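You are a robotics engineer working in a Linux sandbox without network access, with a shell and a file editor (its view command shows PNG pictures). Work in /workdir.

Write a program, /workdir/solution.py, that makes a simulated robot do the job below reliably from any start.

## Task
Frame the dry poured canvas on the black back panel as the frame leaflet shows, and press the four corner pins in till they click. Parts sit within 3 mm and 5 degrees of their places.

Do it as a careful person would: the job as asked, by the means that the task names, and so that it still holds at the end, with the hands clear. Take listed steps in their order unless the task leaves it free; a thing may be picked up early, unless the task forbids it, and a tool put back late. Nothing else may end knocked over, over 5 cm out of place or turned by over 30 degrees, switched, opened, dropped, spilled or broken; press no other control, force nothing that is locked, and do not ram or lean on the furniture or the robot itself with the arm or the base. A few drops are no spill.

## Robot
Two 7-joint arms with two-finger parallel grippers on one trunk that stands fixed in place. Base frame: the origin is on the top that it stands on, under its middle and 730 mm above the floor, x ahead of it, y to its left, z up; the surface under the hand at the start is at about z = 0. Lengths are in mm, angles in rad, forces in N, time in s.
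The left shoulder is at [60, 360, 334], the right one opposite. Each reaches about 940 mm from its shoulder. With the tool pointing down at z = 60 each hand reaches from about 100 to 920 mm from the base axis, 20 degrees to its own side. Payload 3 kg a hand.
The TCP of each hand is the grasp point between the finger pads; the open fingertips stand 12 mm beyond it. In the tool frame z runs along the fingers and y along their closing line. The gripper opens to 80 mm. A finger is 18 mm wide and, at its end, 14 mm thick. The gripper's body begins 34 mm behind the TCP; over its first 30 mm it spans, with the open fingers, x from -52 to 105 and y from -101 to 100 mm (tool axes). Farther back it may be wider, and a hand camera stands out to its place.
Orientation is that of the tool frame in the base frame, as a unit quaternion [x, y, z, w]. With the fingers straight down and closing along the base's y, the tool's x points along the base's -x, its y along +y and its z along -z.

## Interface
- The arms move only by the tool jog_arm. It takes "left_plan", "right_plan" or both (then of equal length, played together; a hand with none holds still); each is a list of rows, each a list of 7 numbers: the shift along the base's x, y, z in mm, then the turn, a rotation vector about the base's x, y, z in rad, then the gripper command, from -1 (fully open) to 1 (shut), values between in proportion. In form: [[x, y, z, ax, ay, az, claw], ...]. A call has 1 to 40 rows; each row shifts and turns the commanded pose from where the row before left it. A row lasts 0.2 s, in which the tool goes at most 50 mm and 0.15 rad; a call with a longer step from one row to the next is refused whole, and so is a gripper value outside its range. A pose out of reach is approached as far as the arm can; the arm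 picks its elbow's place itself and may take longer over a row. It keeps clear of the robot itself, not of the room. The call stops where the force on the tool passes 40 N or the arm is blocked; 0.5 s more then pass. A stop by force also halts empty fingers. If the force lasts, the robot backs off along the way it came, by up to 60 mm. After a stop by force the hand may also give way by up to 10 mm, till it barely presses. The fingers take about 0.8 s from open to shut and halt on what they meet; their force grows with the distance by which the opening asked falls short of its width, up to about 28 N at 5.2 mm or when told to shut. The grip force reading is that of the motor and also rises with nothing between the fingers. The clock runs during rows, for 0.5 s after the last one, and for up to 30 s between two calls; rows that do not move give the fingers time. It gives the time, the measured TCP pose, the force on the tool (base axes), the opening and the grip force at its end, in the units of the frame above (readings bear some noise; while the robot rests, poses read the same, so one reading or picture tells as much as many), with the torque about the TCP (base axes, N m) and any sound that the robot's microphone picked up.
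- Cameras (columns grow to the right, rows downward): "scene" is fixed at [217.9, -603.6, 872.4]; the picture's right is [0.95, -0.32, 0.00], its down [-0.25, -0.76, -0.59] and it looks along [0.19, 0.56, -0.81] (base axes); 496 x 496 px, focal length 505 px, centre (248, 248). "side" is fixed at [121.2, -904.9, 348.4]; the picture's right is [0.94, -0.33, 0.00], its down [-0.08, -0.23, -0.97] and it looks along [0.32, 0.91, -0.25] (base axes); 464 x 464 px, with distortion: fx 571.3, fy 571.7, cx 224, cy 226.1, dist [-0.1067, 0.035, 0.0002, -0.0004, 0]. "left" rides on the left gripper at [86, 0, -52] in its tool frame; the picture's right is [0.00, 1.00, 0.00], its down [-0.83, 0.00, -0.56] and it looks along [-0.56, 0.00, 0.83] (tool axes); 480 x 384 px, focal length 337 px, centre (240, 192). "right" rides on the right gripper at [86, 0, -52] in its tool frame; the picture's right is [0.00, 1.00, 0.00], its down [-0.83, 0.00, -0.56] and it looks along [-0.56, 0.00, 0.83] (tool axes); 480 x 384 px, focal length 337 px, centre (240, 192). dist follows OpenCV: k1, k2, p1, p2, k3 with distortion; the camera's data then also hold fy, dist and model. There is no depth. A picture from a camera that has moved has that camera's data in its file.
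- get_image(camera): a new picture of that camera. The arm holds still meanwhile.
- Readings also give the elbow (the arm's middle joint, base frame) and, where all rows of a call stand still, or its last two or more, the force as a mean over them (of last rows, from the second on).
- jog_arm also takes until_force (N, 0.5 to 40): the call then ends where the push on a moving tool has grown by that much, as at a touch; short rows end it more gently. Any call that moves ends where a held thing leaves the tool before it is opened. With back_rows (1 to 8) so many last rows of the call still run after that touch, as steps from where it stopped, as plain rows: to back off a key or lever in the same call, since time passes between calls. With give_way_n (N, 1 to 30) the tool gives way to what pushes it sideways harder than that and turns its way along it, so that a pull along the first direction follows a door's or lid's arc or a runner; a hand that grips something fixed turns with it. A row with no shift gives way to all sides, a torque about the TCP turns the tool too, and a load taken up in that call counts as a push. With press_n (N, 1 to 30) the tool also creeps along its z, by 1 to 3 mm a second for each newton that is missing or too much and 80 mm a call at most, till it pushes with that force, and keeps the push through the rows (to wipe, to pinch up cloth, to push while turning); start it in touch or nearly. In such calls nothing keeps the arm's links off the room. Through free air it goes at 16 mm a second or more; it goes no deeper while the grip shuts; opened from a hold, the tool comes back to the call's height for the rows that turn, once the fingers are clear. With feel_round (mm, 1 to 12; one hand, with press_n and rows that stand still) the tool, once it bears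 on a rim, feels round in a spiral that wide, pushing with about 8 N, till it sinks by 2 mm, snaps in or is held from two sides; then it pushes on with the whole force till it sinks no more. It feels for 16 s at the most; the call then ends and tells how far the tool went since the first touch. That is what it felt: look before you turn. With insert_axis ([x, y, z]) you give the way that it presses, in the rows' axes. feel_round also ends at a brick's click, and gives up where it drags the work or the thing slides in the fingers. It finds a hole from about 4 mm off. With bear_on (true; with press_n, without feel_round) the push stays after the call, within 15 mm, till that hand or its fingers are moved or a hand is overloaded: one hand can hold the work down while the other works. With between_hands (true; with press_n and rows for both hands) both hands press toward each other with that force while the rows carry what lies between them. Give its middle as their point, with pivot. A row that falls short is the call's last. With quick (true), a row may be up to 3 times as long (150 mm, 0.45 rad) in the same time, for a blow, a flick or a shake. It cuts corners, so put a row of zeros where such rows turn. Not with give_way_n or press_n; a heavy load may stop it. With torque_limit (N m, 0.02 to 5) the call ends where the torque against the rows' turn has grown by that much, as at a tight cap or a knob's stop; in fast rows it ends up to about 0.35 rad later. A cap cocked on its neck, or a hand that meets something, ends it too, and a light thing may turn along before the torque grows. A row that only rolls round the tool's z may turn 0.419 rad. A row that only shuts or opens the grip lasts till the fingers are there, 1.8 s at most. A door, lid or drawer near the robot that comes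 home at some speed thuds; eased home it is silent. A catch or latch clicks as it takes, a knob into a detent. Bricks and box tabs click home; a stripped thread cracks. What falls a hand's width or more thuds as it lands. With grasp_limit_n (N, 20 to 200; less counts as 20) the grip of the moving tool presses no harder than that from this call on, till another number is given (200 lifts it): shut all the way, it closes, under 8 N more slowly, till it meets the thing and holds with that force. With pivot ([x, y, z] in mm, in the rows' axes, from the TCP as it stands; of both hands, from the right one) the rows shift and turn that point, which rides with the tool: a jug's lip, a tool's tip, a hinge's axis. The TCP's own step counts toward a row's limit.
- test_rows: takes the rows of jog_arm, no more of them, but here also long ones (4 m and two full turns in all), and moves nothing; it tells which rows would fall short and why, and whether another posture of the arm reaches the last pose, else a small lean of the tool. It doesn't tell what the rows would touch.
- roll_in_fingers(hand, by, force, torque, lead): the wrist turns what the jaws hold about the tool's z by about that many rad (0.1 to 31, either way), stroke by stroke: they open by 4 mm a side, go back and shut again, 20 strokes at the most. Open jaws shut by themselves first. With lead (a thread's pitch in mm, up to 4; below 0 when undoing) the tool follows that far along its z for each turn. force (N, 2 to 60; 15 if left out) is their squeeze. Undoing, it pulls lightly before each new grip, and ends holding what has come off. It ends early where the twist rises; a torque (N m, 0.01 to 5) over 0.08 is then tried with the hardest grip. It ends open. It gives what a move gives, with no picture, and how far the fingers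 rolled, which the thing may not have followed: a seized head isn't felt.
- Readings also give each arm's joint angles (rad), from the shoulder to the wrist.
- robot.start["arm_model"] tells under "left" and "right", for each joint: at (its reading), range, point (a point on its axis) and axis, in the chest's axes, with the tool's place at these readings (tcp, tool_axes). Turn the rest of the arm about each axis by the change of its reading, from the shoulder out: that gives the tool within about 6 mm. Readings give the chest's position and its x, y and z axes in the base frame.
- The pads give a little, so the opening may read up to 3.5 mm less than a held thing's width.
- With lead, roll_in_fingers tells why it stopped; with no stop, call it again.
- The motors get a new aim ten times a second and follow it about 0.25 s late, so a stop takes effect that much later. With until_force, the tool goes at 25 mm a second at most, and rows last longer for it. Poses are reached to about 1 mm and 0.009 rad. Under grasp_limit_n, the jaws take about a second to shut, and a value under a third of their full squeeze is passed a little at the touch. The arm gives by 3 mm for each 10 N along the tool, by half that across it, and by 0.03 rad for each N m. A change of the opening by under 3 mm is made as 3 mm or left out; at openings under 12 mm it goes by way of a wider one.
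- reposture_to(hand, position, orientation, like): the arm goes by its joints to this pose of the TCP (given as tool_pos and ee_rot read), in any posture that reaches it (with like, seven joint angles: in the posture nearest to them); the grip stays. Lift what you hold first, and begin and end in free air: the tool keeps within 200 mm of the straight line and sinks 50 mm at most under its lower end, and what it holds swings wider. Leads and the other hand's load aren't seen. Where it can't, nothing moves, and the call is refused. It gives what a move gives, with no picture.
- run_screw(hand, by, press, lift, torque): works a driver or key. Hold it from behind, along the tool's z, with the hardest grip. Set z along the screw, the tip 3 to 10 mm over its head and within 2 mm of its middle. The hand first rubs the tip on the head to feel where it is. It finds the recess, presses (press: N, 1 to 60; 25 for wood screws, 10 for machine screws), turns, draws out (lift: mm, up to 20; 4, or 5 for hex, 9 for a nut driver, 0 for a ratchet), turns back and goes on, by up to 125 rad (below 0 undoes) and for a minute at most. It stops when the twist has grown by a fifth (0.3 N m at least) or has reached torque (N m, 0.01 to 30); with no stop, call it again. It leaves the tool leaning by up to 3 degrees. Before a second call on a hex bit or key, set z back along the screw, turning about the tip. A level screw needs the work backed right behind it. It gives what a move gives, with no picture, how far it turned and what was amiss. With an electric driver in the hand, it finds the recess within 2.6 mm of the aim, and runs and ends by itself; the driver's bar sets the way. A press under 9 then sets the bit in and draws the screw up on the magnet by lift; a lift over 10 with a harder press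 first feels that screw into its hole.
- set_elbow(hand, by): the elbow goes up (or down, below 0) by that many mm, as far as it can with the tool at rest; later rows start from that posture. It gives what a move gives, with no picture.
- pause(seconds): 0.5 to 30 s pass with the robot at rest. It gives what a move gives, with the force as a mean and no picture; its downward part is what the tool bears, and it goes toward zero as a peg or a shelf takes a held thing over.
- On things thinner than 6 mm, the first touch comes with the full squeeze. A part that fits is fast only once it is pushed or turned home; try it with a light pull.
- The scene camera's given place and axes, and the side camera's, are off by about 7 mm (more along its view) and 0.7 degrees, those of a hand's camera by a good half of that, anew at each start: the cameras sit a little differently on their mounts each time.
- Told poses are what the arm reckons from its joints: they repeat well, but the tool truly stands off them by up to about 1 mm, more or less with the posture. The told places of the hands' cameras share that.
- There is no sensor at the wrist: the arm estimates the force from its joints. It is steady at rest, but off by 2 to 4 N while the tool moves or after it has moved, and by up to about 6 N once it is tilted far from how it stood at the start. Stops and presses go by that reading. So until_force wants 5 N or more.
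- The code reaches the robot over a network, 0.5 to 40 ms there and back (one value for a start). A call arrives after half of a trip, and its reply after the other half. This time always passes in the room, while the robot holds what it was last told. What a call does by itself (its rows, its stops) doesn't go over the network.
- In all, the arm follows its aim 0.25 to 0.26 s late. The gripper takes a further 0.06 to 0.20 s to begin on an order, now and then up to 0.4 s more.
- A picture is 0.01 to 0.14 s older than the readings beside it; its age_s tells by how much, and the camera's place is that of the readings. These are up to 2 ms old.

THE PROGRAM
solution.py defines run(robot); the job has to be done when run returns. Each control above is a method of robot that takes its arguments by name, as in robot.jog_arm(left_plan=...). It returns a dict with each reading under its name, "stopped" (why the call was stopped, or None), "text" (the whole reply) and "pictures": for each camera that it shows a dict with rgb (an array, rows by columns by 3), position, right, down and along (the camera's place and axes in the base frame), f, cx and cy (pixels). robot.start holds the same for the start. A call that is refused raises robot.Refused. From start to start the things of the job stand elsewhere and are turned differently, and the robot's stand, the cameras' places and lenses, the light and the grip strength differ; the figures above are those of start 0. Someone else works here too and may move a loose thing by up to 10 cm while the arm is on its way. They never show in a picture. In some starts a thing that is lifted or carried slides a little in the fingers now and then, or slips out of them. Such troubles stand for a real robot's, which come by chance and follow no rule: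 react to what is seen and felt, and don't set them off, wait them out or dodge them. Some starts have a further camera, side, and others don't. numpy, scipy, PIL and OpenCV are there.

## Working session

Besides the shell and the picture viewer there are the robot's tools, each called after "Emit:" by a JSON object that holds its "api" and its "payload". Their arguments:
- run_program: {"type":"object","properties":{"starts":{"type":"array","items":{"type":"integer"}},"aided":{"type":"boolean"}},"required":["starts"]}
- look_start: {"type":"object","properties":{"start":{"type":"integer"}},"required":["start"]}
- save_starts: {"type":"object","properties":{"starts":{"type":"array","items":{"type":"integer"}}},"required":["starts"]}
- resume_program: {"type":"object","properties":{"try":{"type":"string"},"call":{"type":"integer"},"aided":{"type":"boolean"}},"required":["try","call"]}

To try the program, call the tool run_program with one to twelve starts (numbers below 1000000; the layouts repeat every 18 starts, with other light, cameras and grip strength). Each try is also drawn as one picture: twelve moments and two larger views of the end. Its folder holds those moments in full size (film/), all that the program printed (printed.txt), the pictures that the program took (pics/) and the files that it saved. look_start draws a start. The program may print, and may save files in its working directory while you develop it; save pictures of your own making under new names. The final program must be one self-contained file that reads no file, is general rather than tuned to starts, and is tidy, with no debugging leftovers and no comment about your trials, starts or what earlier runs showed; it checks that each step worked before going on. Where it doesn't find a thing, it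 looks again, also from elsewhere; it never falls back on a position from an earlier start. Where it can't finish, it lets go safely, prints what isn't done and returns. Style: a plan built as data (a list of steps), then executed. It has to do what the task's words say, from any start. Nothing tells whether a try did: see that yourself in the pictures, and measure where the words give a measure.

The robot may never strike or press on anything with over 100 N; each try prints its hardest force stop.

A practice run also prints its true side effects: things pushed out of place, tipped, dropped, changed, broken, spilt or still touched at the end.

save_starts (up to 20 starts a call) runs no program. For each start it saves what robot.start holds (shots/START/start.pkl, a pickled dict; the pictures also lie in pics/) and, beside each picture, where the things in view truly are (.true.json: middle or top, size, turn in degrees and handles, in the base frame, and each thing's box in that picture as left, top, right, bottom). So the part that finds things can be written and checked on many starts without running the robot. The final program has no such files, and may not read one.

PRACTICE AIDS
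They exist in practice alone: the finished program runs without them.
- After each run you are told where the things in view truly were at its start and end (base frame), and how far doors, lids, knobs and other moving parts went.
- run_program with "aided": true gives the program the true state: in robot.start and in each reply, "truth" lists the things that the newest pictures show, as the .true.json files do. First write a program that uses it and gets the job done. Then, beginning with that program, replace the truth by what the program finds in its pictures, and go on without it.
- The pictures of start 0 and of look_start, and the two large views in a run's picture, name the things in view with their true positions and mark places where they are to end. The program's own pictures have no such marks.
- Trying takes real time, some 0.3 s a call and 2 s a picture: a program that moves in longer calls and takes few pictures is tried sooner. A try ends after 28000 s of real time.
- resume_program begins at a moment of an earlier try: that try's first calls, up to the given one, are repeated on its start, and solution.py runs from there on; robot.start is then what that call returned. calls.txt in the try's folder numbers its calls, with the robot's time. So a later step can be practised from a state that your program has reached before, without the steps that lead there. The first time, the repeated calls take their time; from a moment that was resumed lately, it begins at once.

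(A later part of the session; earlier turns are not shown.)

View /workdir/v/scenes0.png

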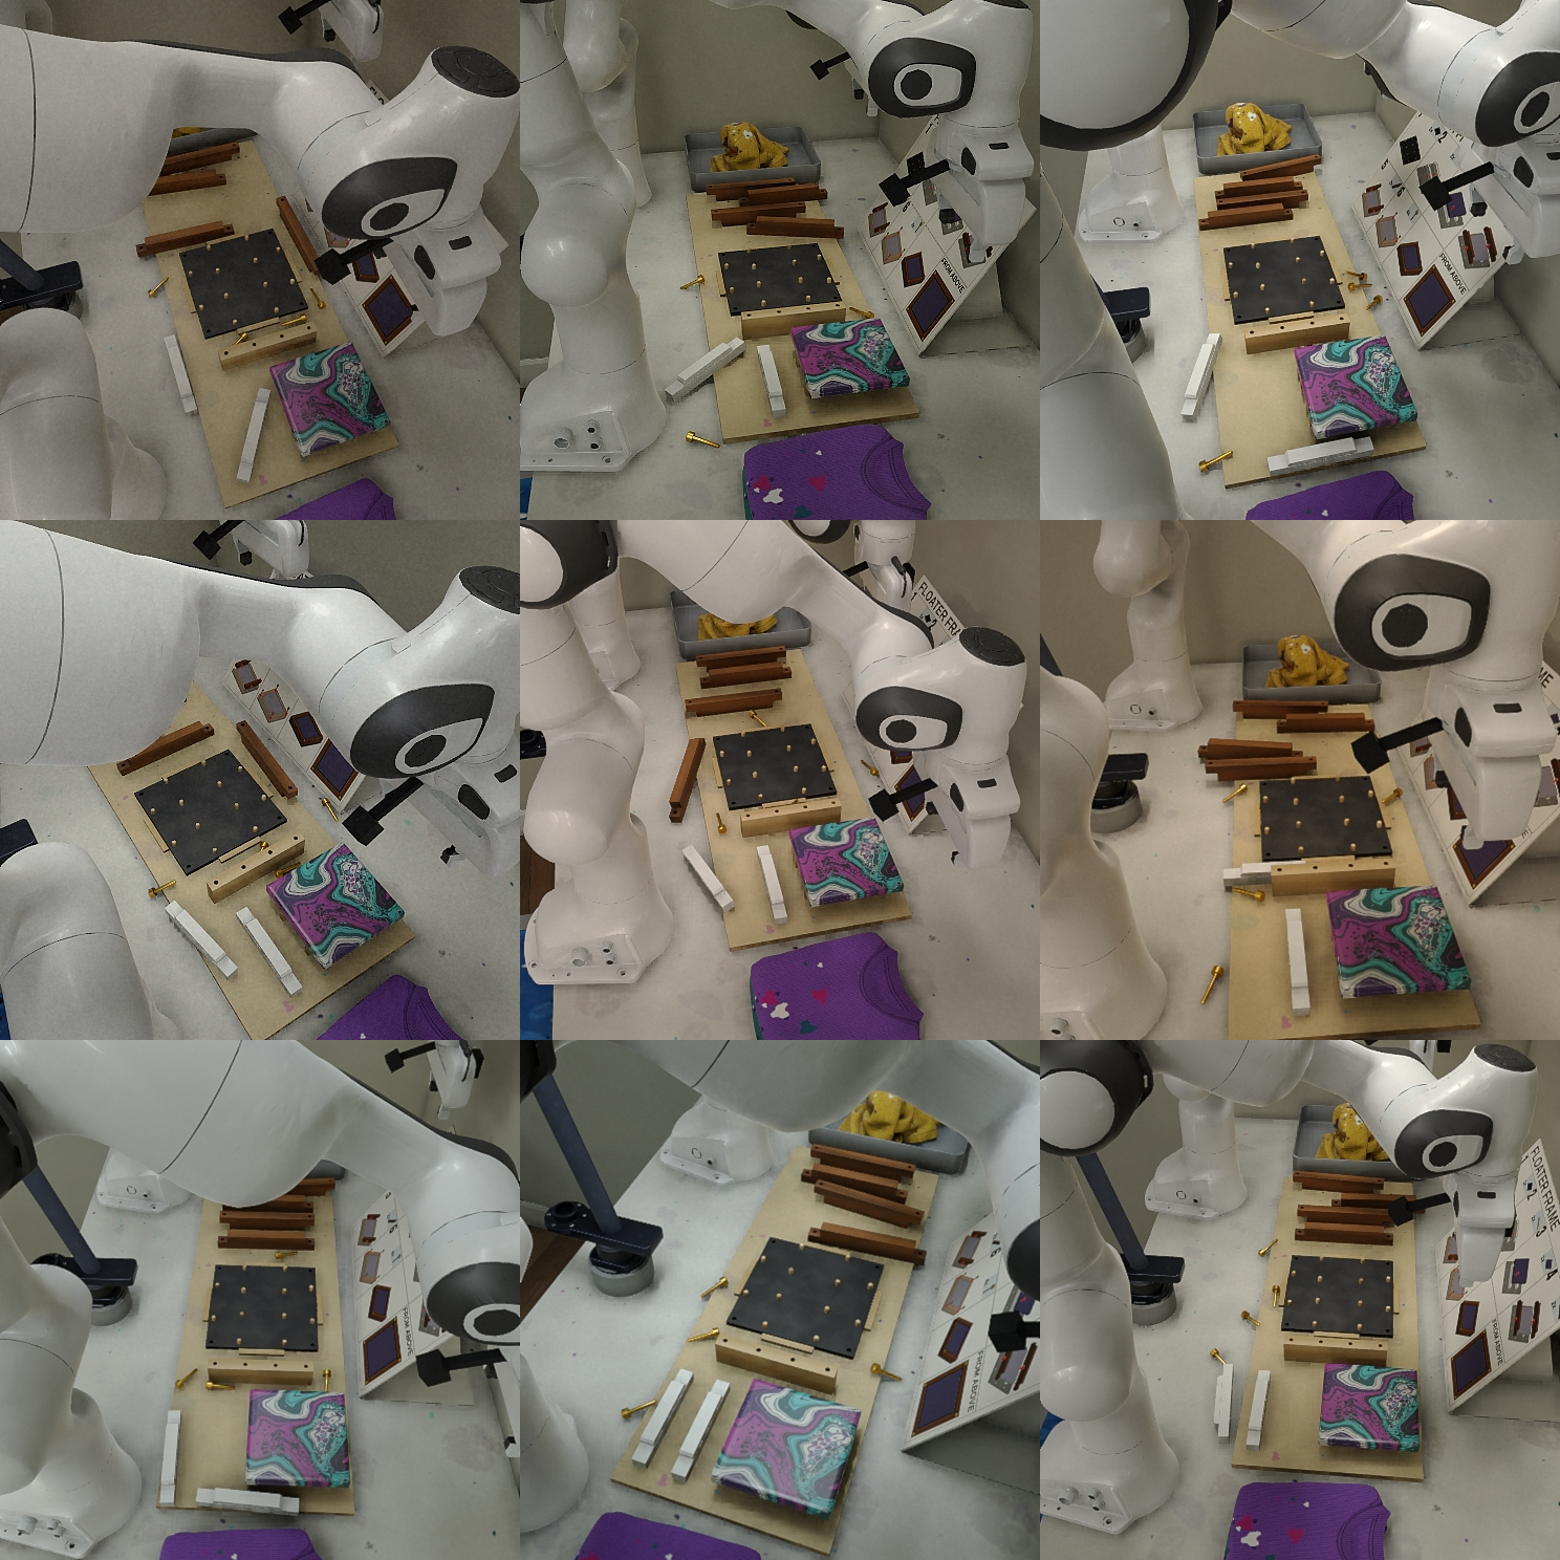

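View /workdir/v/scenes1.png

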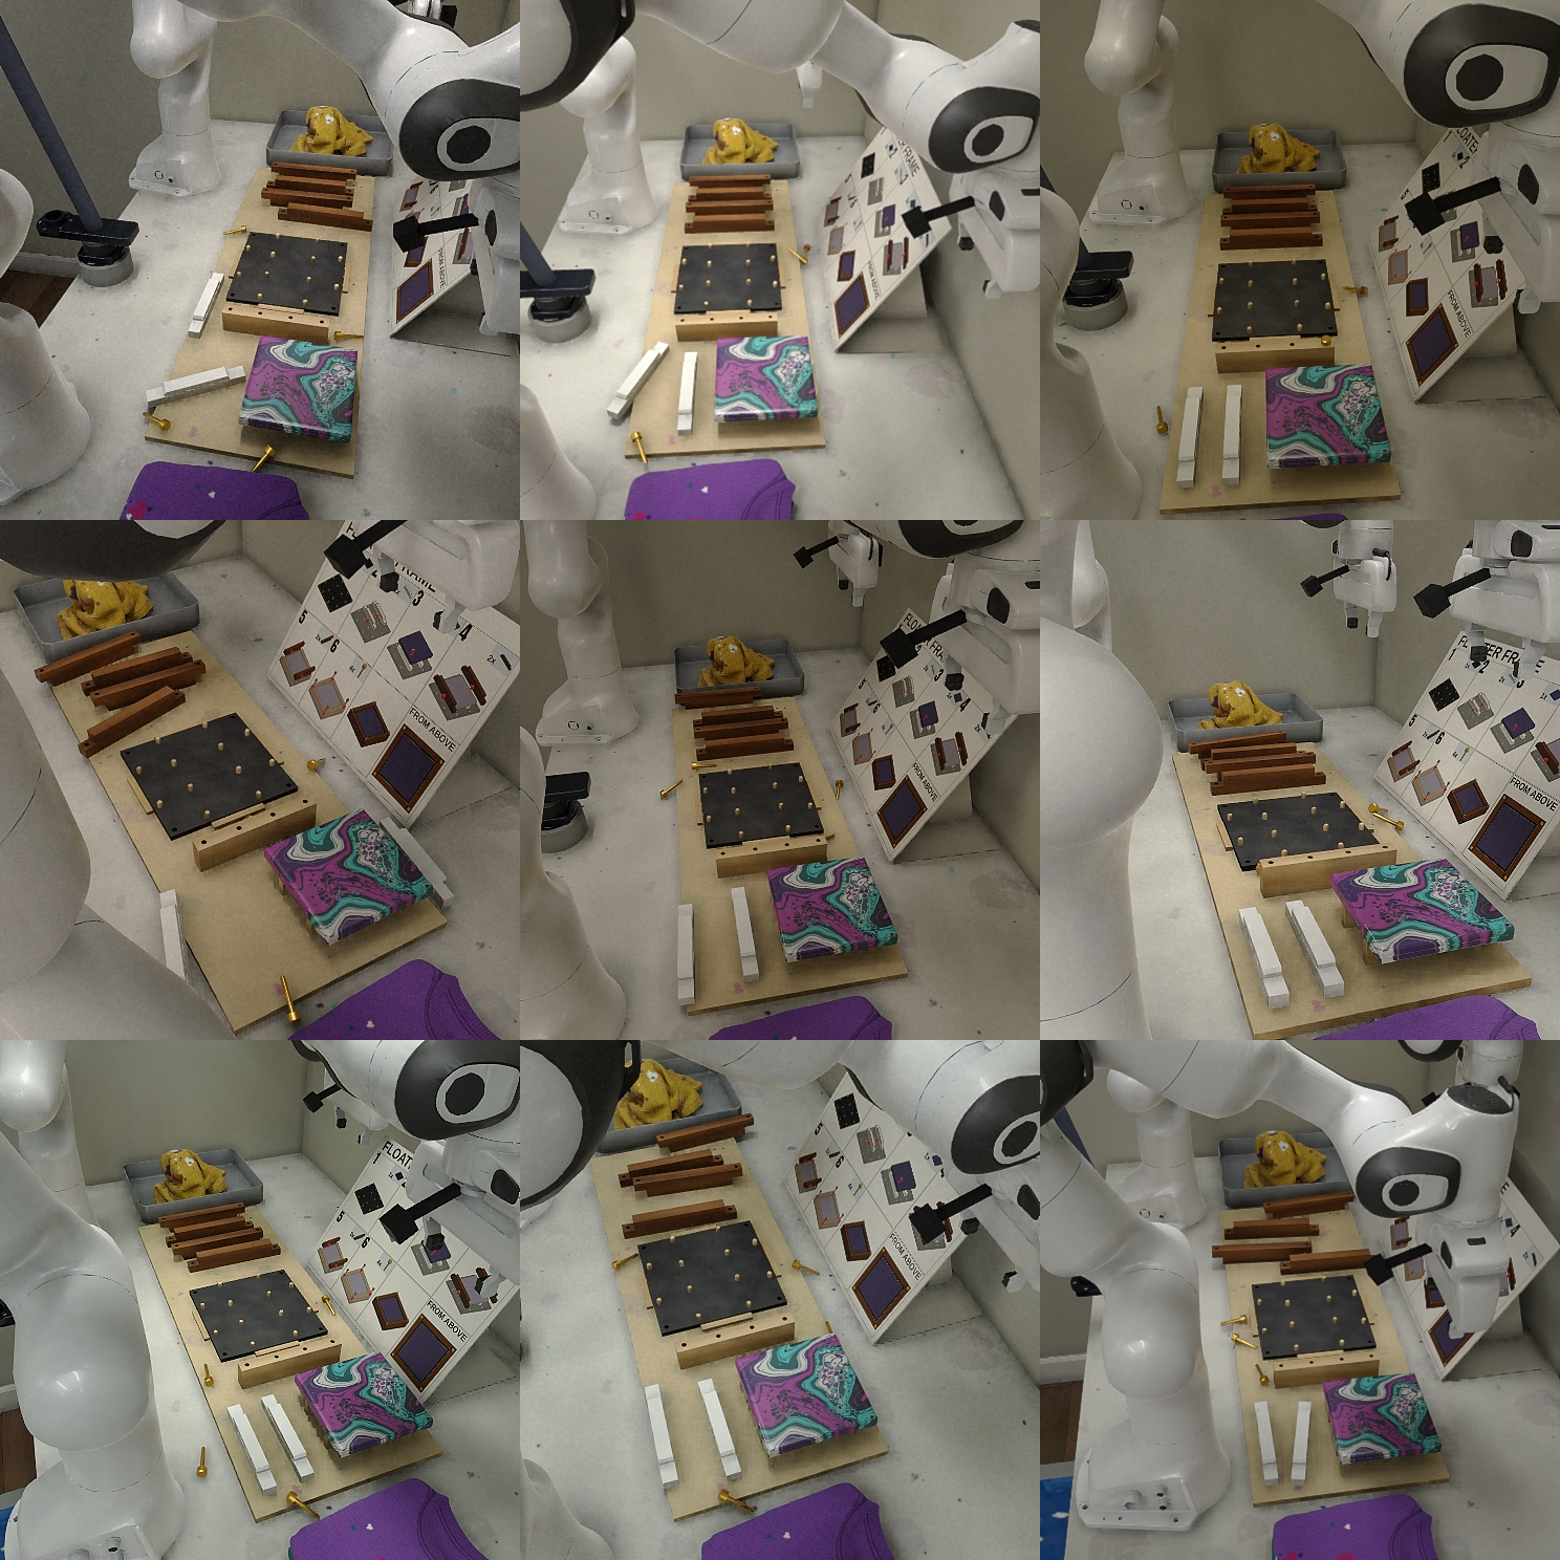

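Emit:
{"api": "look_start", "payload": {"start": 11}}

```text
t: 0.0
left_tool_pos: [635.1, 137.3, 319.0]
left_ee_rot: [0.001, 1.0, -0.001, 0.001]
left_contact_force: [0.0, 0.0, 0.0]
left_torque: [0.0, 0.0, 0.0]
left_gripper_width: 80.0
left_gripper_force: 0.1
left_joint angles: [0.253, 0.216, 0.126, 1.822, -0.03, 1.101, 0.387]
left_elbow: [200.9, 313.0, 624.9]
right_tool_pos: [536.7, -331.7, 310.9]
right_ee_rot: [0.001, 1.0, 0.0, 0.0]
right_contact_force: [0.0, 0.0, 0.0]
right_torque: [0.0, 0.0, 0.0]
right_gripper_width: 80.0
right_gripper_force: 0.1
right_joint angles: [0.0, -0.183, 0.058, 2.335, 0.014, 0.99, 0.051]
right_elbow: [83.0, -355.0, 660.0]
chest position: [-0.1, -0.0, 334.0]
chest axes: [[1.0, 0.0, 0.0], [0.0, 1.0, 0.0], [0.0, 0.0, 1.0]]
pictures: runs/002_start11/pics/000_scene.png, runs/002_start11/pics/000_right.png, runs/002_start11/pics/000_left.png, runs/002_start11/pics/000_side.png
```

View /workdir/runs/002_start11/pics/000_scene.png

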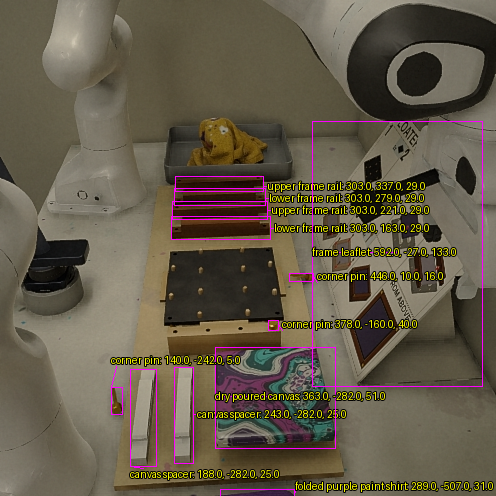

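```bash
cd /workdir && cat > solution.py <<'E'
import numpy as np, pickle, time
from scipy.spatial.transform import Rotation as Rot
CAM=np.array([86.,0,-52]); AL=np.array([-0.562,0,0.827])
def run(robot):
    st=dict(robot.start)
    print([m for m in dir(robot) if not m.startswith('_')])
    def pose(h): return np.array(st[h+'_tool_pos']), Rot.from_quat(st[h+'_ee_rot'])
    def move(h,p,R,claw=-1):
        p0,R0=pose(h); d=np.array(p)-p0; rv=(R*R0.inv()).as_rotvec()
        n=int(max(np.linalg.norm(d)/40,np.linalg.norm(rv)/0.13))+1
        t=time.time()
        r=robot.jog_arm(**{h+'_plan':[[*(d/n),*(rv/n),claw]]*n})
        st.update(r)
        p1,R1=pose(h)
        print(h,'err',np.round(p1-p,1),round((R1*R.inv()).magnitude(),4),r['stopped'],list(r.get('pictures',{})),round(time.time()-t,2),r['t'])
        return r
    def look(h,campos,pitch,yaw=0):
        R=Rot.from_euler('z',yaw,degrees=True)*Rot.from_euler('y',pitch,degrees=True)*Rot.from_quat([0,1,0,0])
        p=np.array(campos)-R.apply(CAM)
        r=move(h,p,R)
        t=time.time()
        g=robot.get_image(camera=h)
        print('img',time.time()-t)
        return r,g
    out=[]
    move('left',[450,330,350],Rot.from_quat([0,1,0,0]))
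    move('right',[400,-200,350],Rot.from_quat([0,1,0,0]))
    r,g=look('right',[330,-27,330],-15); print(r['text']); print(g['text']); print(r.keys())
    for y in (110,20,-70,-160):
        out.append(look('right',[450,y,300],-10)[1])
    for y in (110,20,-70,-160):
        out.append(look('right',[400,y,200],-10)[1])
    out.append(look('right',[303,-2,300],34)[1])
    out.append(look('right',[200,-2,200],0)[1])
    out.append(look('right',[303,-282,300],34)[1])
    out.append(look('right',[130,-282,170],0)[1])
    out.append(look('right',[330,-160,180],34)[1])
    move('right',[400,-300,350],Rot.from_quat([0,1,0,0]))
    out.append(look('left',[303,250,300],34)[1])
    out.append(look('left',[130,250,170],0)[1])
    pickle.dump(out,open('out.pkl','wb'))
E
```

```text
(no output)
```

Emit:
{"api": "run_program", "payload": {"starts": [11], "aided": true}}

```text
start 11: the program ran to its end; ended at 33 s after 35 calls; force stops 0; side effects: none; picture: runs/003_start11/film.png
truly, at the start (base frame, mm): canvas spacer middle [243.0, -282.0, 25.0], turned -90.0 degrees; canvas spacer middle [188.0, -282.0, 25.0], turned -90.0 degrees; dry poured canvas middle [363.0, -282.0, 51.0], turned -90.0 degrees; lower frame rail middle [303.0, 163.0, 29.0], turned 0.0 degrees; upper frame rail middle [303.0, 221.0, 29.0], turned 0.0 degrees; lower frame rail middle [303.0, 279.0, 29.0], turned 0.0 degrees; upper frame rail middle [303.0, 337.0, 29.0], turned 0.0 degrees; corner pin middle [446.0, 10.0, 16.0], turned 30.0 degrees; corner pin middle [140.0, -242.0, 5.0], turned 173.0 degrees; corner pin middle [231.0, -120.0, 17.0], turned 47.0 degrees; corner pin middle [378.0, -160.0, 40.0], turned -90.0 degrees; frame leaflet middle [592.0, -27.0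, 133.0], turned -90.0 degrees; folded purple paint shirt middle [289.0, -507.0, 31.0], turned -89.0 degrees; folded teal paint shirt middle [288.0, -515.0, 10.0], turned -91.0 degrees
truly, at the end (base frame, mm): canvas spacer middle [243.0, -282.0, 25.0], turned -90.0 degrees; canvas spacer middle [188.0, -282.0, 25.0], turned -90.0 degrees; dry poured canvas middle [363.0, -282.0, 51.0], turned -90.0 degrees; lower frame rail middle [303.0, 163.0, 29.0], turned 0.0 degrees; upper frame rail middle [303.0, 221.0, 29.0], turned 0.0 degrees; lower frame rail middle [303.0, 279.0, 29.0], turned 0.0 degrees; upper frame rail middle [303.0, 337.0, 29.0], turned 0.0 degrees; corner pin middle [446.0, 10.0, 16.0], turned 30.0 degrees; corner pin middle [140.0, -242.0, 5.0], turned 173.0 degrees; corner pin middle [231.0, -120.0, 17.0], turned 47.0 degrees; corner pin middle [378.0, -160.0, 40.0], turned -90.0 degrees; back panel middle [303.0, -2.0, 21.0], turned -90.0 degrees; yellow paint shirt middle [319.0, 521.0, 36.0], its own corners (two of the hem, then the upper outer ends) [[323.0, 442.0, 5.0], [315.0, 514.0, 5.0], [417.0, 570.0, 5.0], [242.0, 466.0, 5.0]], the middle of its top edge [342.0, 605.0, 9.0], 20% lying open; laundry tray middle [328.0, 518.0, 25.0], turned 0.0 degrees; framing board middle [303.0, -2.0, 28.0], turned -90.0 degrees; folded purple paint shirt middle [289.0, -507.0, 31.0], turned -89.0 degrees
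0.002 None [] 0.58 4.5
right err [-0.2  0.2 -0. ] 0.0037 None [] 0.52 6.2
img 0.42320775985717773
t: 6.2
left_tool_pos: [450.7, 329.9, 350.1]
left_ee_rot: [0.001, 1.0, 0.0, 0.002]
left_contact_force: [0.1, 0.5, -1.8]
left_torque: [0.06, -0.04, -0.02]
left_gripper_width: 80.0
left_gripper_force: 0.0
left_joint angles: [0.11, -0.497, -0.031, 2.52, -0.016, 1.114, 0.089]
left_elbow: [-17.2, 370.9, 650.9]
right_tool_pos: [426.3, -26.8, 302.0]
right_ee_rot: [-0.001, 0.992, 0.0, 0.129]
right_contact_force: [-0.4, -1.1, 0.1]
right_torque: [0.13, -0.04, 0.01]
right_gripper_width: 80.0
right_gripper_force: 0.0
right_joint angles: [0.145, -0.25, 0.625, 2.44, -0.051, 0.717, 0.801]
right_elbow: [40.1, -313.9, 657.1]
right joints allow a turn about the tool's z of: [1.92, -4.538]
chest position: [-0.1, -0.0, 334.0]
chest axes: [[1.0, 0.0001, 0.0], [-0.0001, 1.0, 0.0], [0.0, 0.0, 1.0]]
taken
dict_keys(['stopped', 'text', 't', 'left_tool_pos', 'left_ee_rot', 'left_contact_force', 'left_torque', 'left_gripper_width', 'left_gripper_force', 'left_joint angles', 'left_elbow', 'right_tool_pos', 'right_ee_rot', 'right_contact_force', 'right_torque', 'right_gripper_width', 'right_gripper_force', 'right_joint angles', 'right_elbow', "right joints allow a turn about the tool's z of", 'chest position', 'chest axes', 'truth', 'pictures'])
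right err [ 0.1  0.1 -0.1] 0.0084 None [] 0.52 7.7
img 0.3376438617706299
right err [ 0.3 -0.4 -0.2] 0.01 None [] 0.47 8.9
img 0.2896695137023926
right err [-0.2 -0.3  0.4] 0.0026 None [] 0.41 10.0
img 0.30587291717529297
right err [0.6 0.  0.2] 0.0026 None [] 0.38 11.2
img 0.3447532653808594
right err [-0.2  1.6  0.1] 0.004 None [] 0.82 13.3
img 0.3353431224822998
right err [ 0.4 -0.6  0.2] 0.0026 None [] 0.4 14.5
img 0.3029158115386963
right err [ 0.1 -0.2  0.1] 0.0033 None [] 0.42 15.7
img 0.2672595977783203
right err [ 0.1 -0.5 -0.4] 0.0051 None [] 0.51 16.9
img 0.3445920944213867
right err [-0.1  0.6  0.3] 0.0073 None [] 0.6 18.7
img 0.32759618759155273
right err [0.1 0.4 0.4] 0.0092 None [] 0.61 20.2
img 0.3214111328125
right err [ 0.2 -0.2 -1. ] 0.0104 None [] 0.82 22.4
img 0.43940162658691406
right err [47.6  0.  33.2] 0.2145 None [] 0.77 24.5
img 0.36661672592163086
right err [-87.3 -97.5  49.8] 0.3065 None [] 0.4 25.5
img 0.29295873641967773
right err [-0.1 -0.6  0.7] 0.0092 None [] 0.78 27.4
left err [-0.1  0.1 -0.2] 0.0089 None [] 0.68 28.9
img 0.4211568832397461
left err [39.9  0.  27.9] 0.1823 None [] 1.52 33.3
img 0.4572484493255615
```

```bash
cd /workdir && ls runs/003_start11 runs/003_start11/pics | head -70; head -8 runs/003_start11/printed.txt; cat > /tmp/m.py <<'E'
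import sys
from PIL import Image
def montage(files,out,cols,scale=1.0,rot=False):
    ims=[Image.open(f).convert('RGB') for f in files]
    if rot: ims=[i.rotate(180) for i in ims]
    w=int(max(i.width for i in ims)*scale);h=int(max(i.height for i in ims)*scale)
    W=Image.new('RGB',(cols*w,h*((len(ims)+cols-1)//cols)))
    for j,i in enumerate(ims): W.paste(i.resize((int(i.width*scale),int(i.height*scale)),Image.LANCZOS),((j%cols)*w,(j//cols)*h))
    W.save(out)
if __name__=='__main__':
    montage(sys.argv[5:],sys.argv[1],int(sys.argv[2]),float(sys.argv[3]),int(sys.argv[4]))
E
cp /tmp/m.py /workdir/montage.py; F=($(ls runs/003_start11/pics/*.png | grep -v 000_)); echo ${F[@]}; python3 montage.py v/a.png 3 1.2 1 ${F[@]:0:9}
```

```text
runs/003_start11:
calls.txt
film
film.png
out.pkl
pics
printed.txt
solution.py

runs/003_start11/pics:
000_left.json
000_left.png
000_right.json
000_right.png
000_scene.json
000_scene.png
000_side.json
000_side.png
005_right.json
005_right.png
007_right.json
007_right.png
009_right.json
009_right.png
011_right.json
011_right.png
014_right.json
014_right.png
016_right.json
016_right.png
018_right.json
018_right.png
020_right.json
020_right.png
023_right.json
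023_right.png
025_right.json
025_right.png
027_right.json
027_right.png
030_right.json
030_right.png
032_right.json
032_right.png
034_right.json
034_right.png
038_left.json
038_left.png
041_left.json
041_left.png
['Refused', 'start']
left err [ 0.8 -0.2  0.2] 0.0028 None [] 1.0 2.8
right err [-0.1  0.  -0.4] 0.002 None [] 0.58 4.5
right err [-0.2  0.2 -0. ] 0.0037 None [] 0.52 6.2
img 0.42320775985717773
t: 6.2
left_tool_pos: [450.7, 329.9, 350.1]
left_ee_rot: [0.001, 1.0, 0.0, 0.002]
runs/003_start11/pics/005_right.png runs/003_start11/pics/007_right.png runs/003_start11/pics/009_right.png runs/003_start11/pics/011_right.png runs/003_start11/pics/014_right.png runs/003_start11/pics/016_right.png runs/003_start11/pics/018_right.png runs/003_start11/pics/020_right.png runs/003_start11/pics/023_right.png runs/003_start11/pics/025_right.png runs/003_start11/pics/027_right.png runs/003_start11/pics/030_right.png runs/003_start11/pics/032_right.png runs/003_start11/pics/034_right.png runs/003_start11/pics/038_left.png runs/003_start11/pics/041_left.png
```

View /workdir/v/a.png

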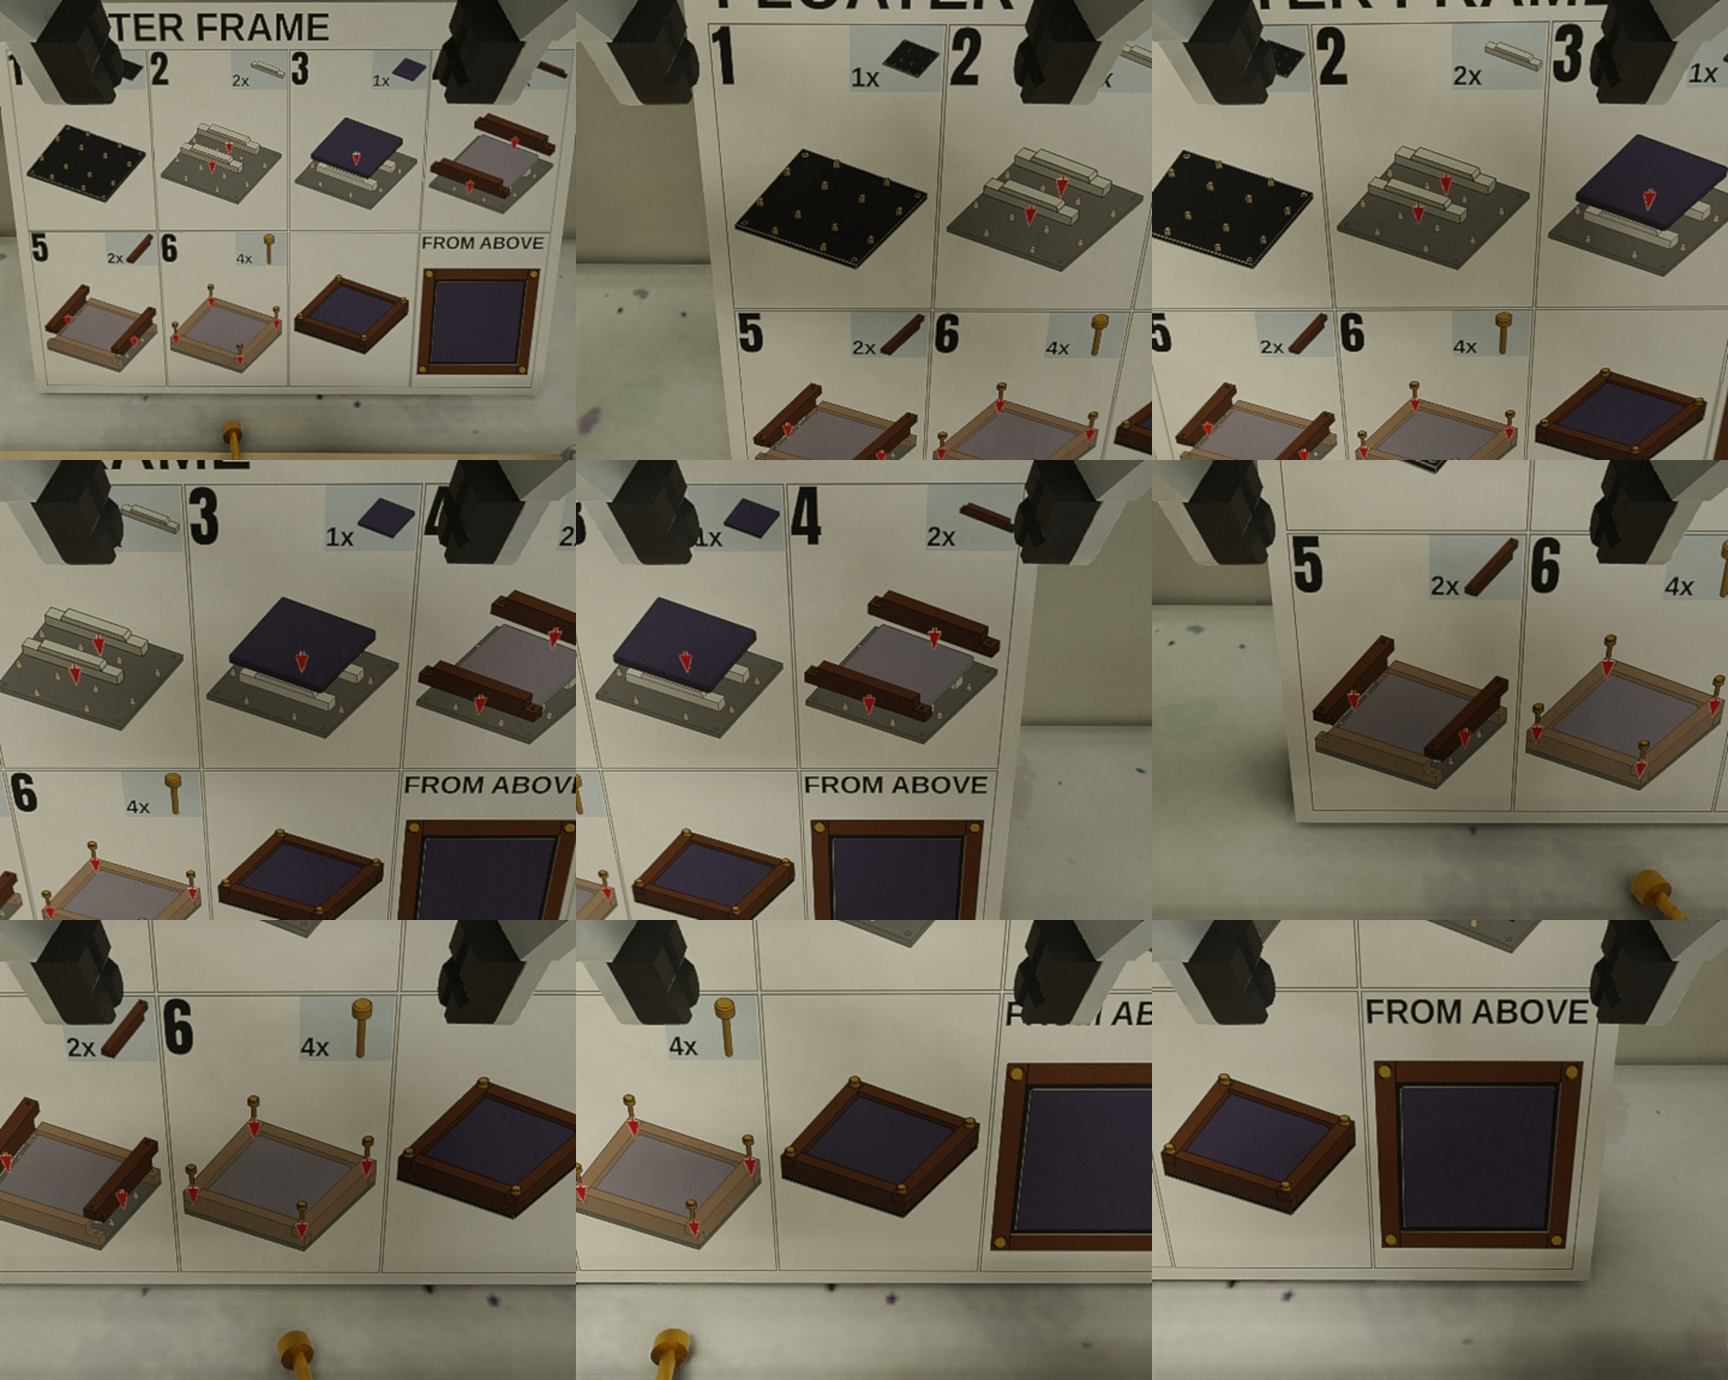

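```bash
cd /workdir && F=($(ls runs/003_start11/pics/*.png | grep -v 000_)); python3 montage.py v/a.png 3 1.3 1 ${F[@]:9:3} ${F[@]:12:1} ${F[@]:14:2}
```

```text
(no output)
```

View /workdir/v/a.png

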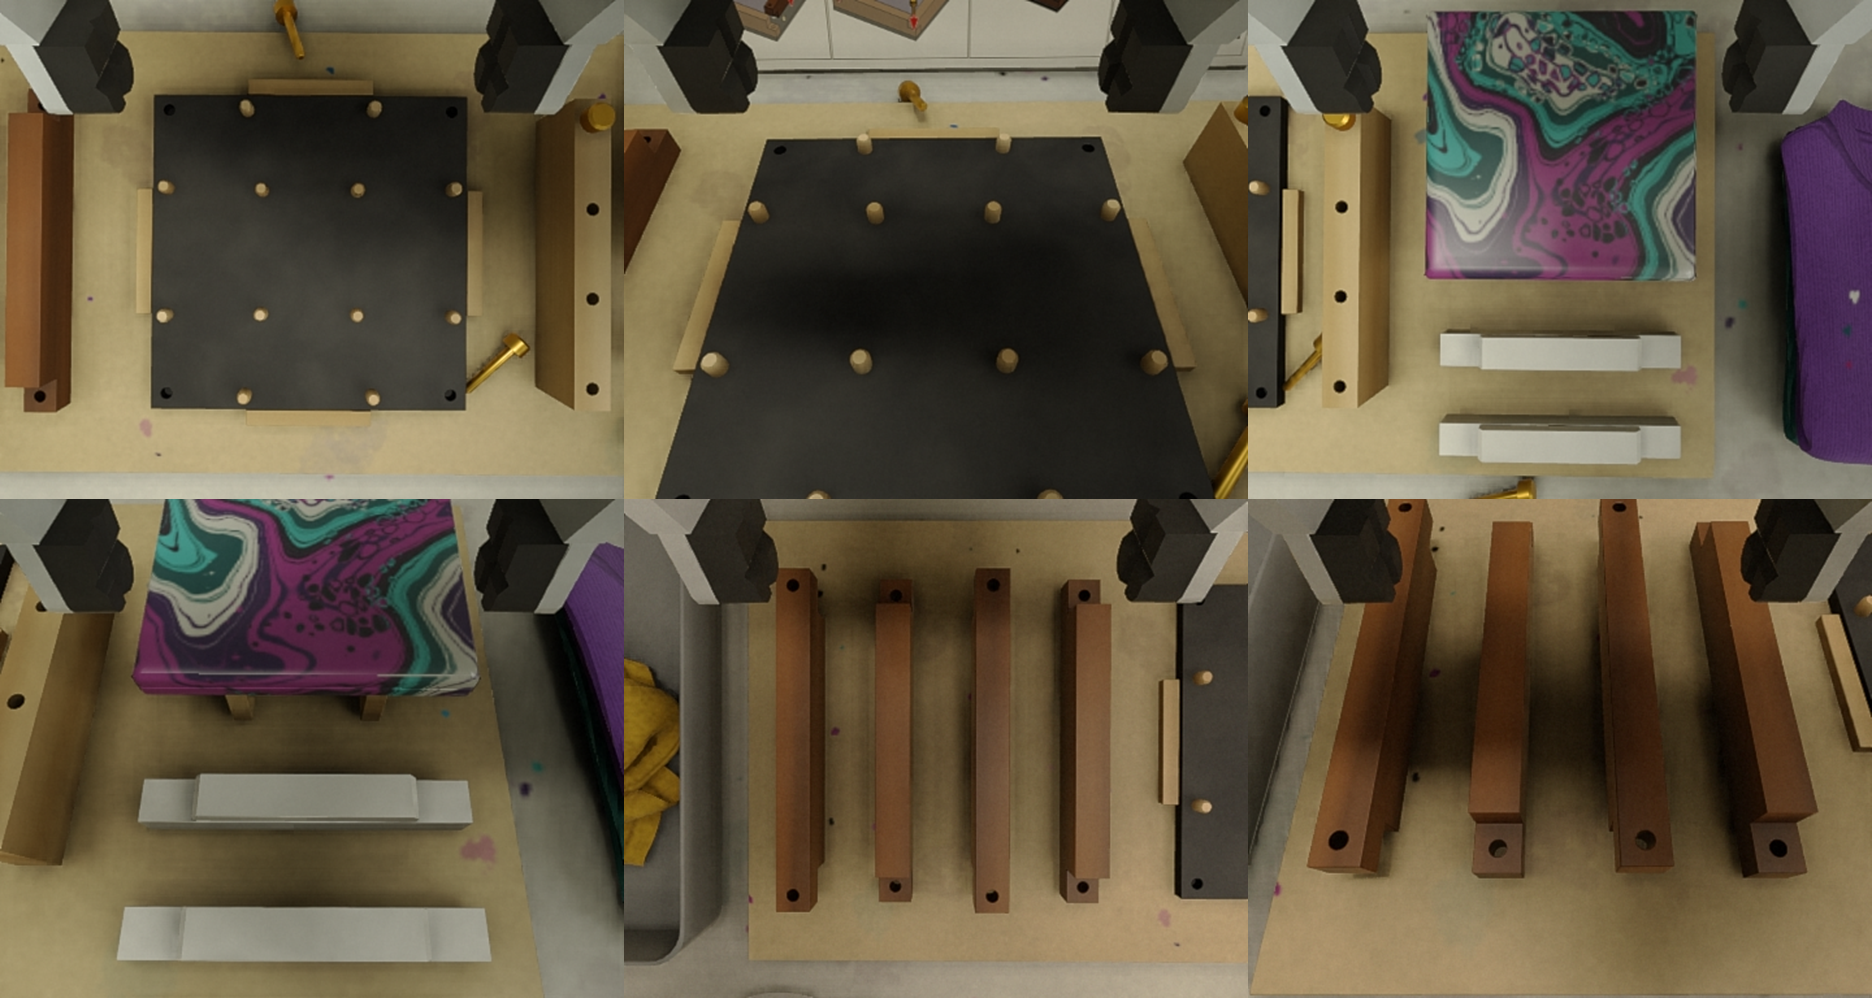

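```bash
cd /workdir && python3 -c "
from PIL import Image
im=Image.open('runs/003_start11/film.png'); print(im.size)"; ls runs/003_start11/film; head -5 runs/003_start11/calls.txt
```

```text
(1280, 1000)
00_0s.png
01_6s.png
02_6s.png
03_11s.png
04_17s.png
05_17s.png
06_22s.png
07_22s.png
08_27s.png
09_33s.png
10_33s.png
11_33s.png
1 2.8 s jog_arm
2 4.5 s jog_arm
3 6.2 s jog_arm
4 6.2 s get_image
5 7.7 s jog_arm
```

View /workdir/runs/003_start11/film.png

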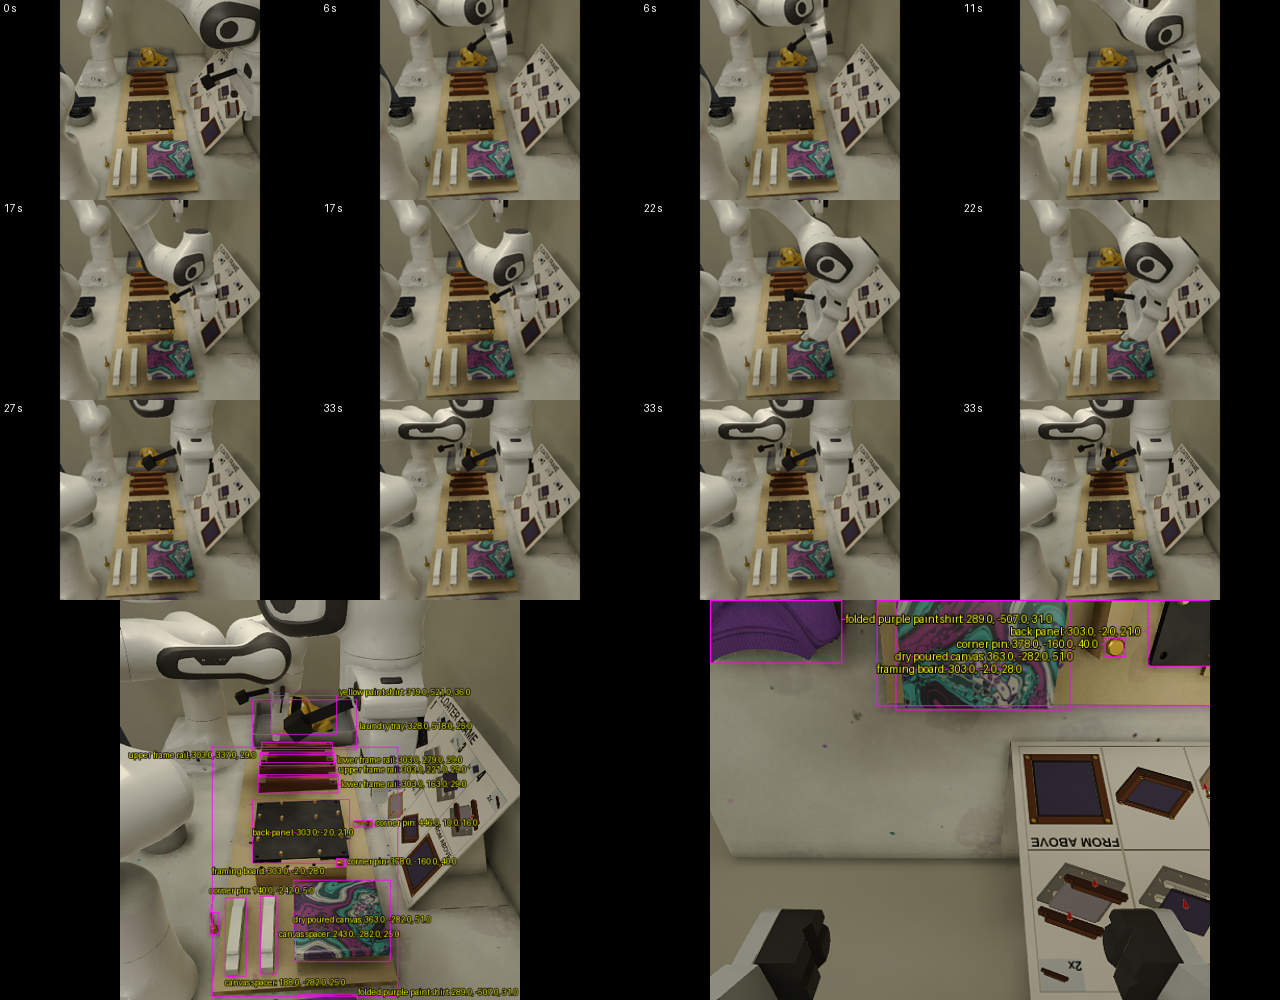

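Emit:
{"api": "save_starts", "payload": {"starts": [18,19,20,21,36,37,38,54,1000,1001]}}

```text
shots/18: start.pkl, pics/000_scene.true.json, pics/000_right.true.json, pics/000_left.true.json, pics/000_side.true.json
shots/19: start.pkl, pics/000_scene.true.json, pics/000_right.true.json, pics/000_left.true.json, pics/000_side.true.json
shots/20: start.pkl, pics/000_scene.true.json, pics/000_right.true.json, pics/000_left.true.json, pics/000_side.true.json
shots/21: start.pkl, pics/000_scene.true.json, pics/000_right.true.json, pics/000_left.true.json, pics/000_side.true.json
shots/36: start.pkl, pics/000_scene.true.json, pics/000_right.true.json, pics/000_left.true.json, pics/000_side.true.json
shots/37: start.pkl, pics/000_scene.true.json, pics/000_right.true.json, pics/000_left.true.json, pics/000_side.true.json
shots/38: start.pkl, pics/000_scene.true.json, pics/000_right.true.json, pics/000_left.true.json, pics/000_side.true.json
shots/54: start.pkl, pics/000_scene.true.json, pics/000_right.true.json, pics/000_left.true.json, pics/000_side.true.json
shots/1000: start.pkl, pics/000_scene.true.json, pics/000_right.true.json, pics/000_left.true.json, pics/000_side.true.json
shots/1001: start.pkl, pics/000_scene.true.json, pics/000_right.true.json, pics/000_left.true.json, pics/000_side.true.json
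```

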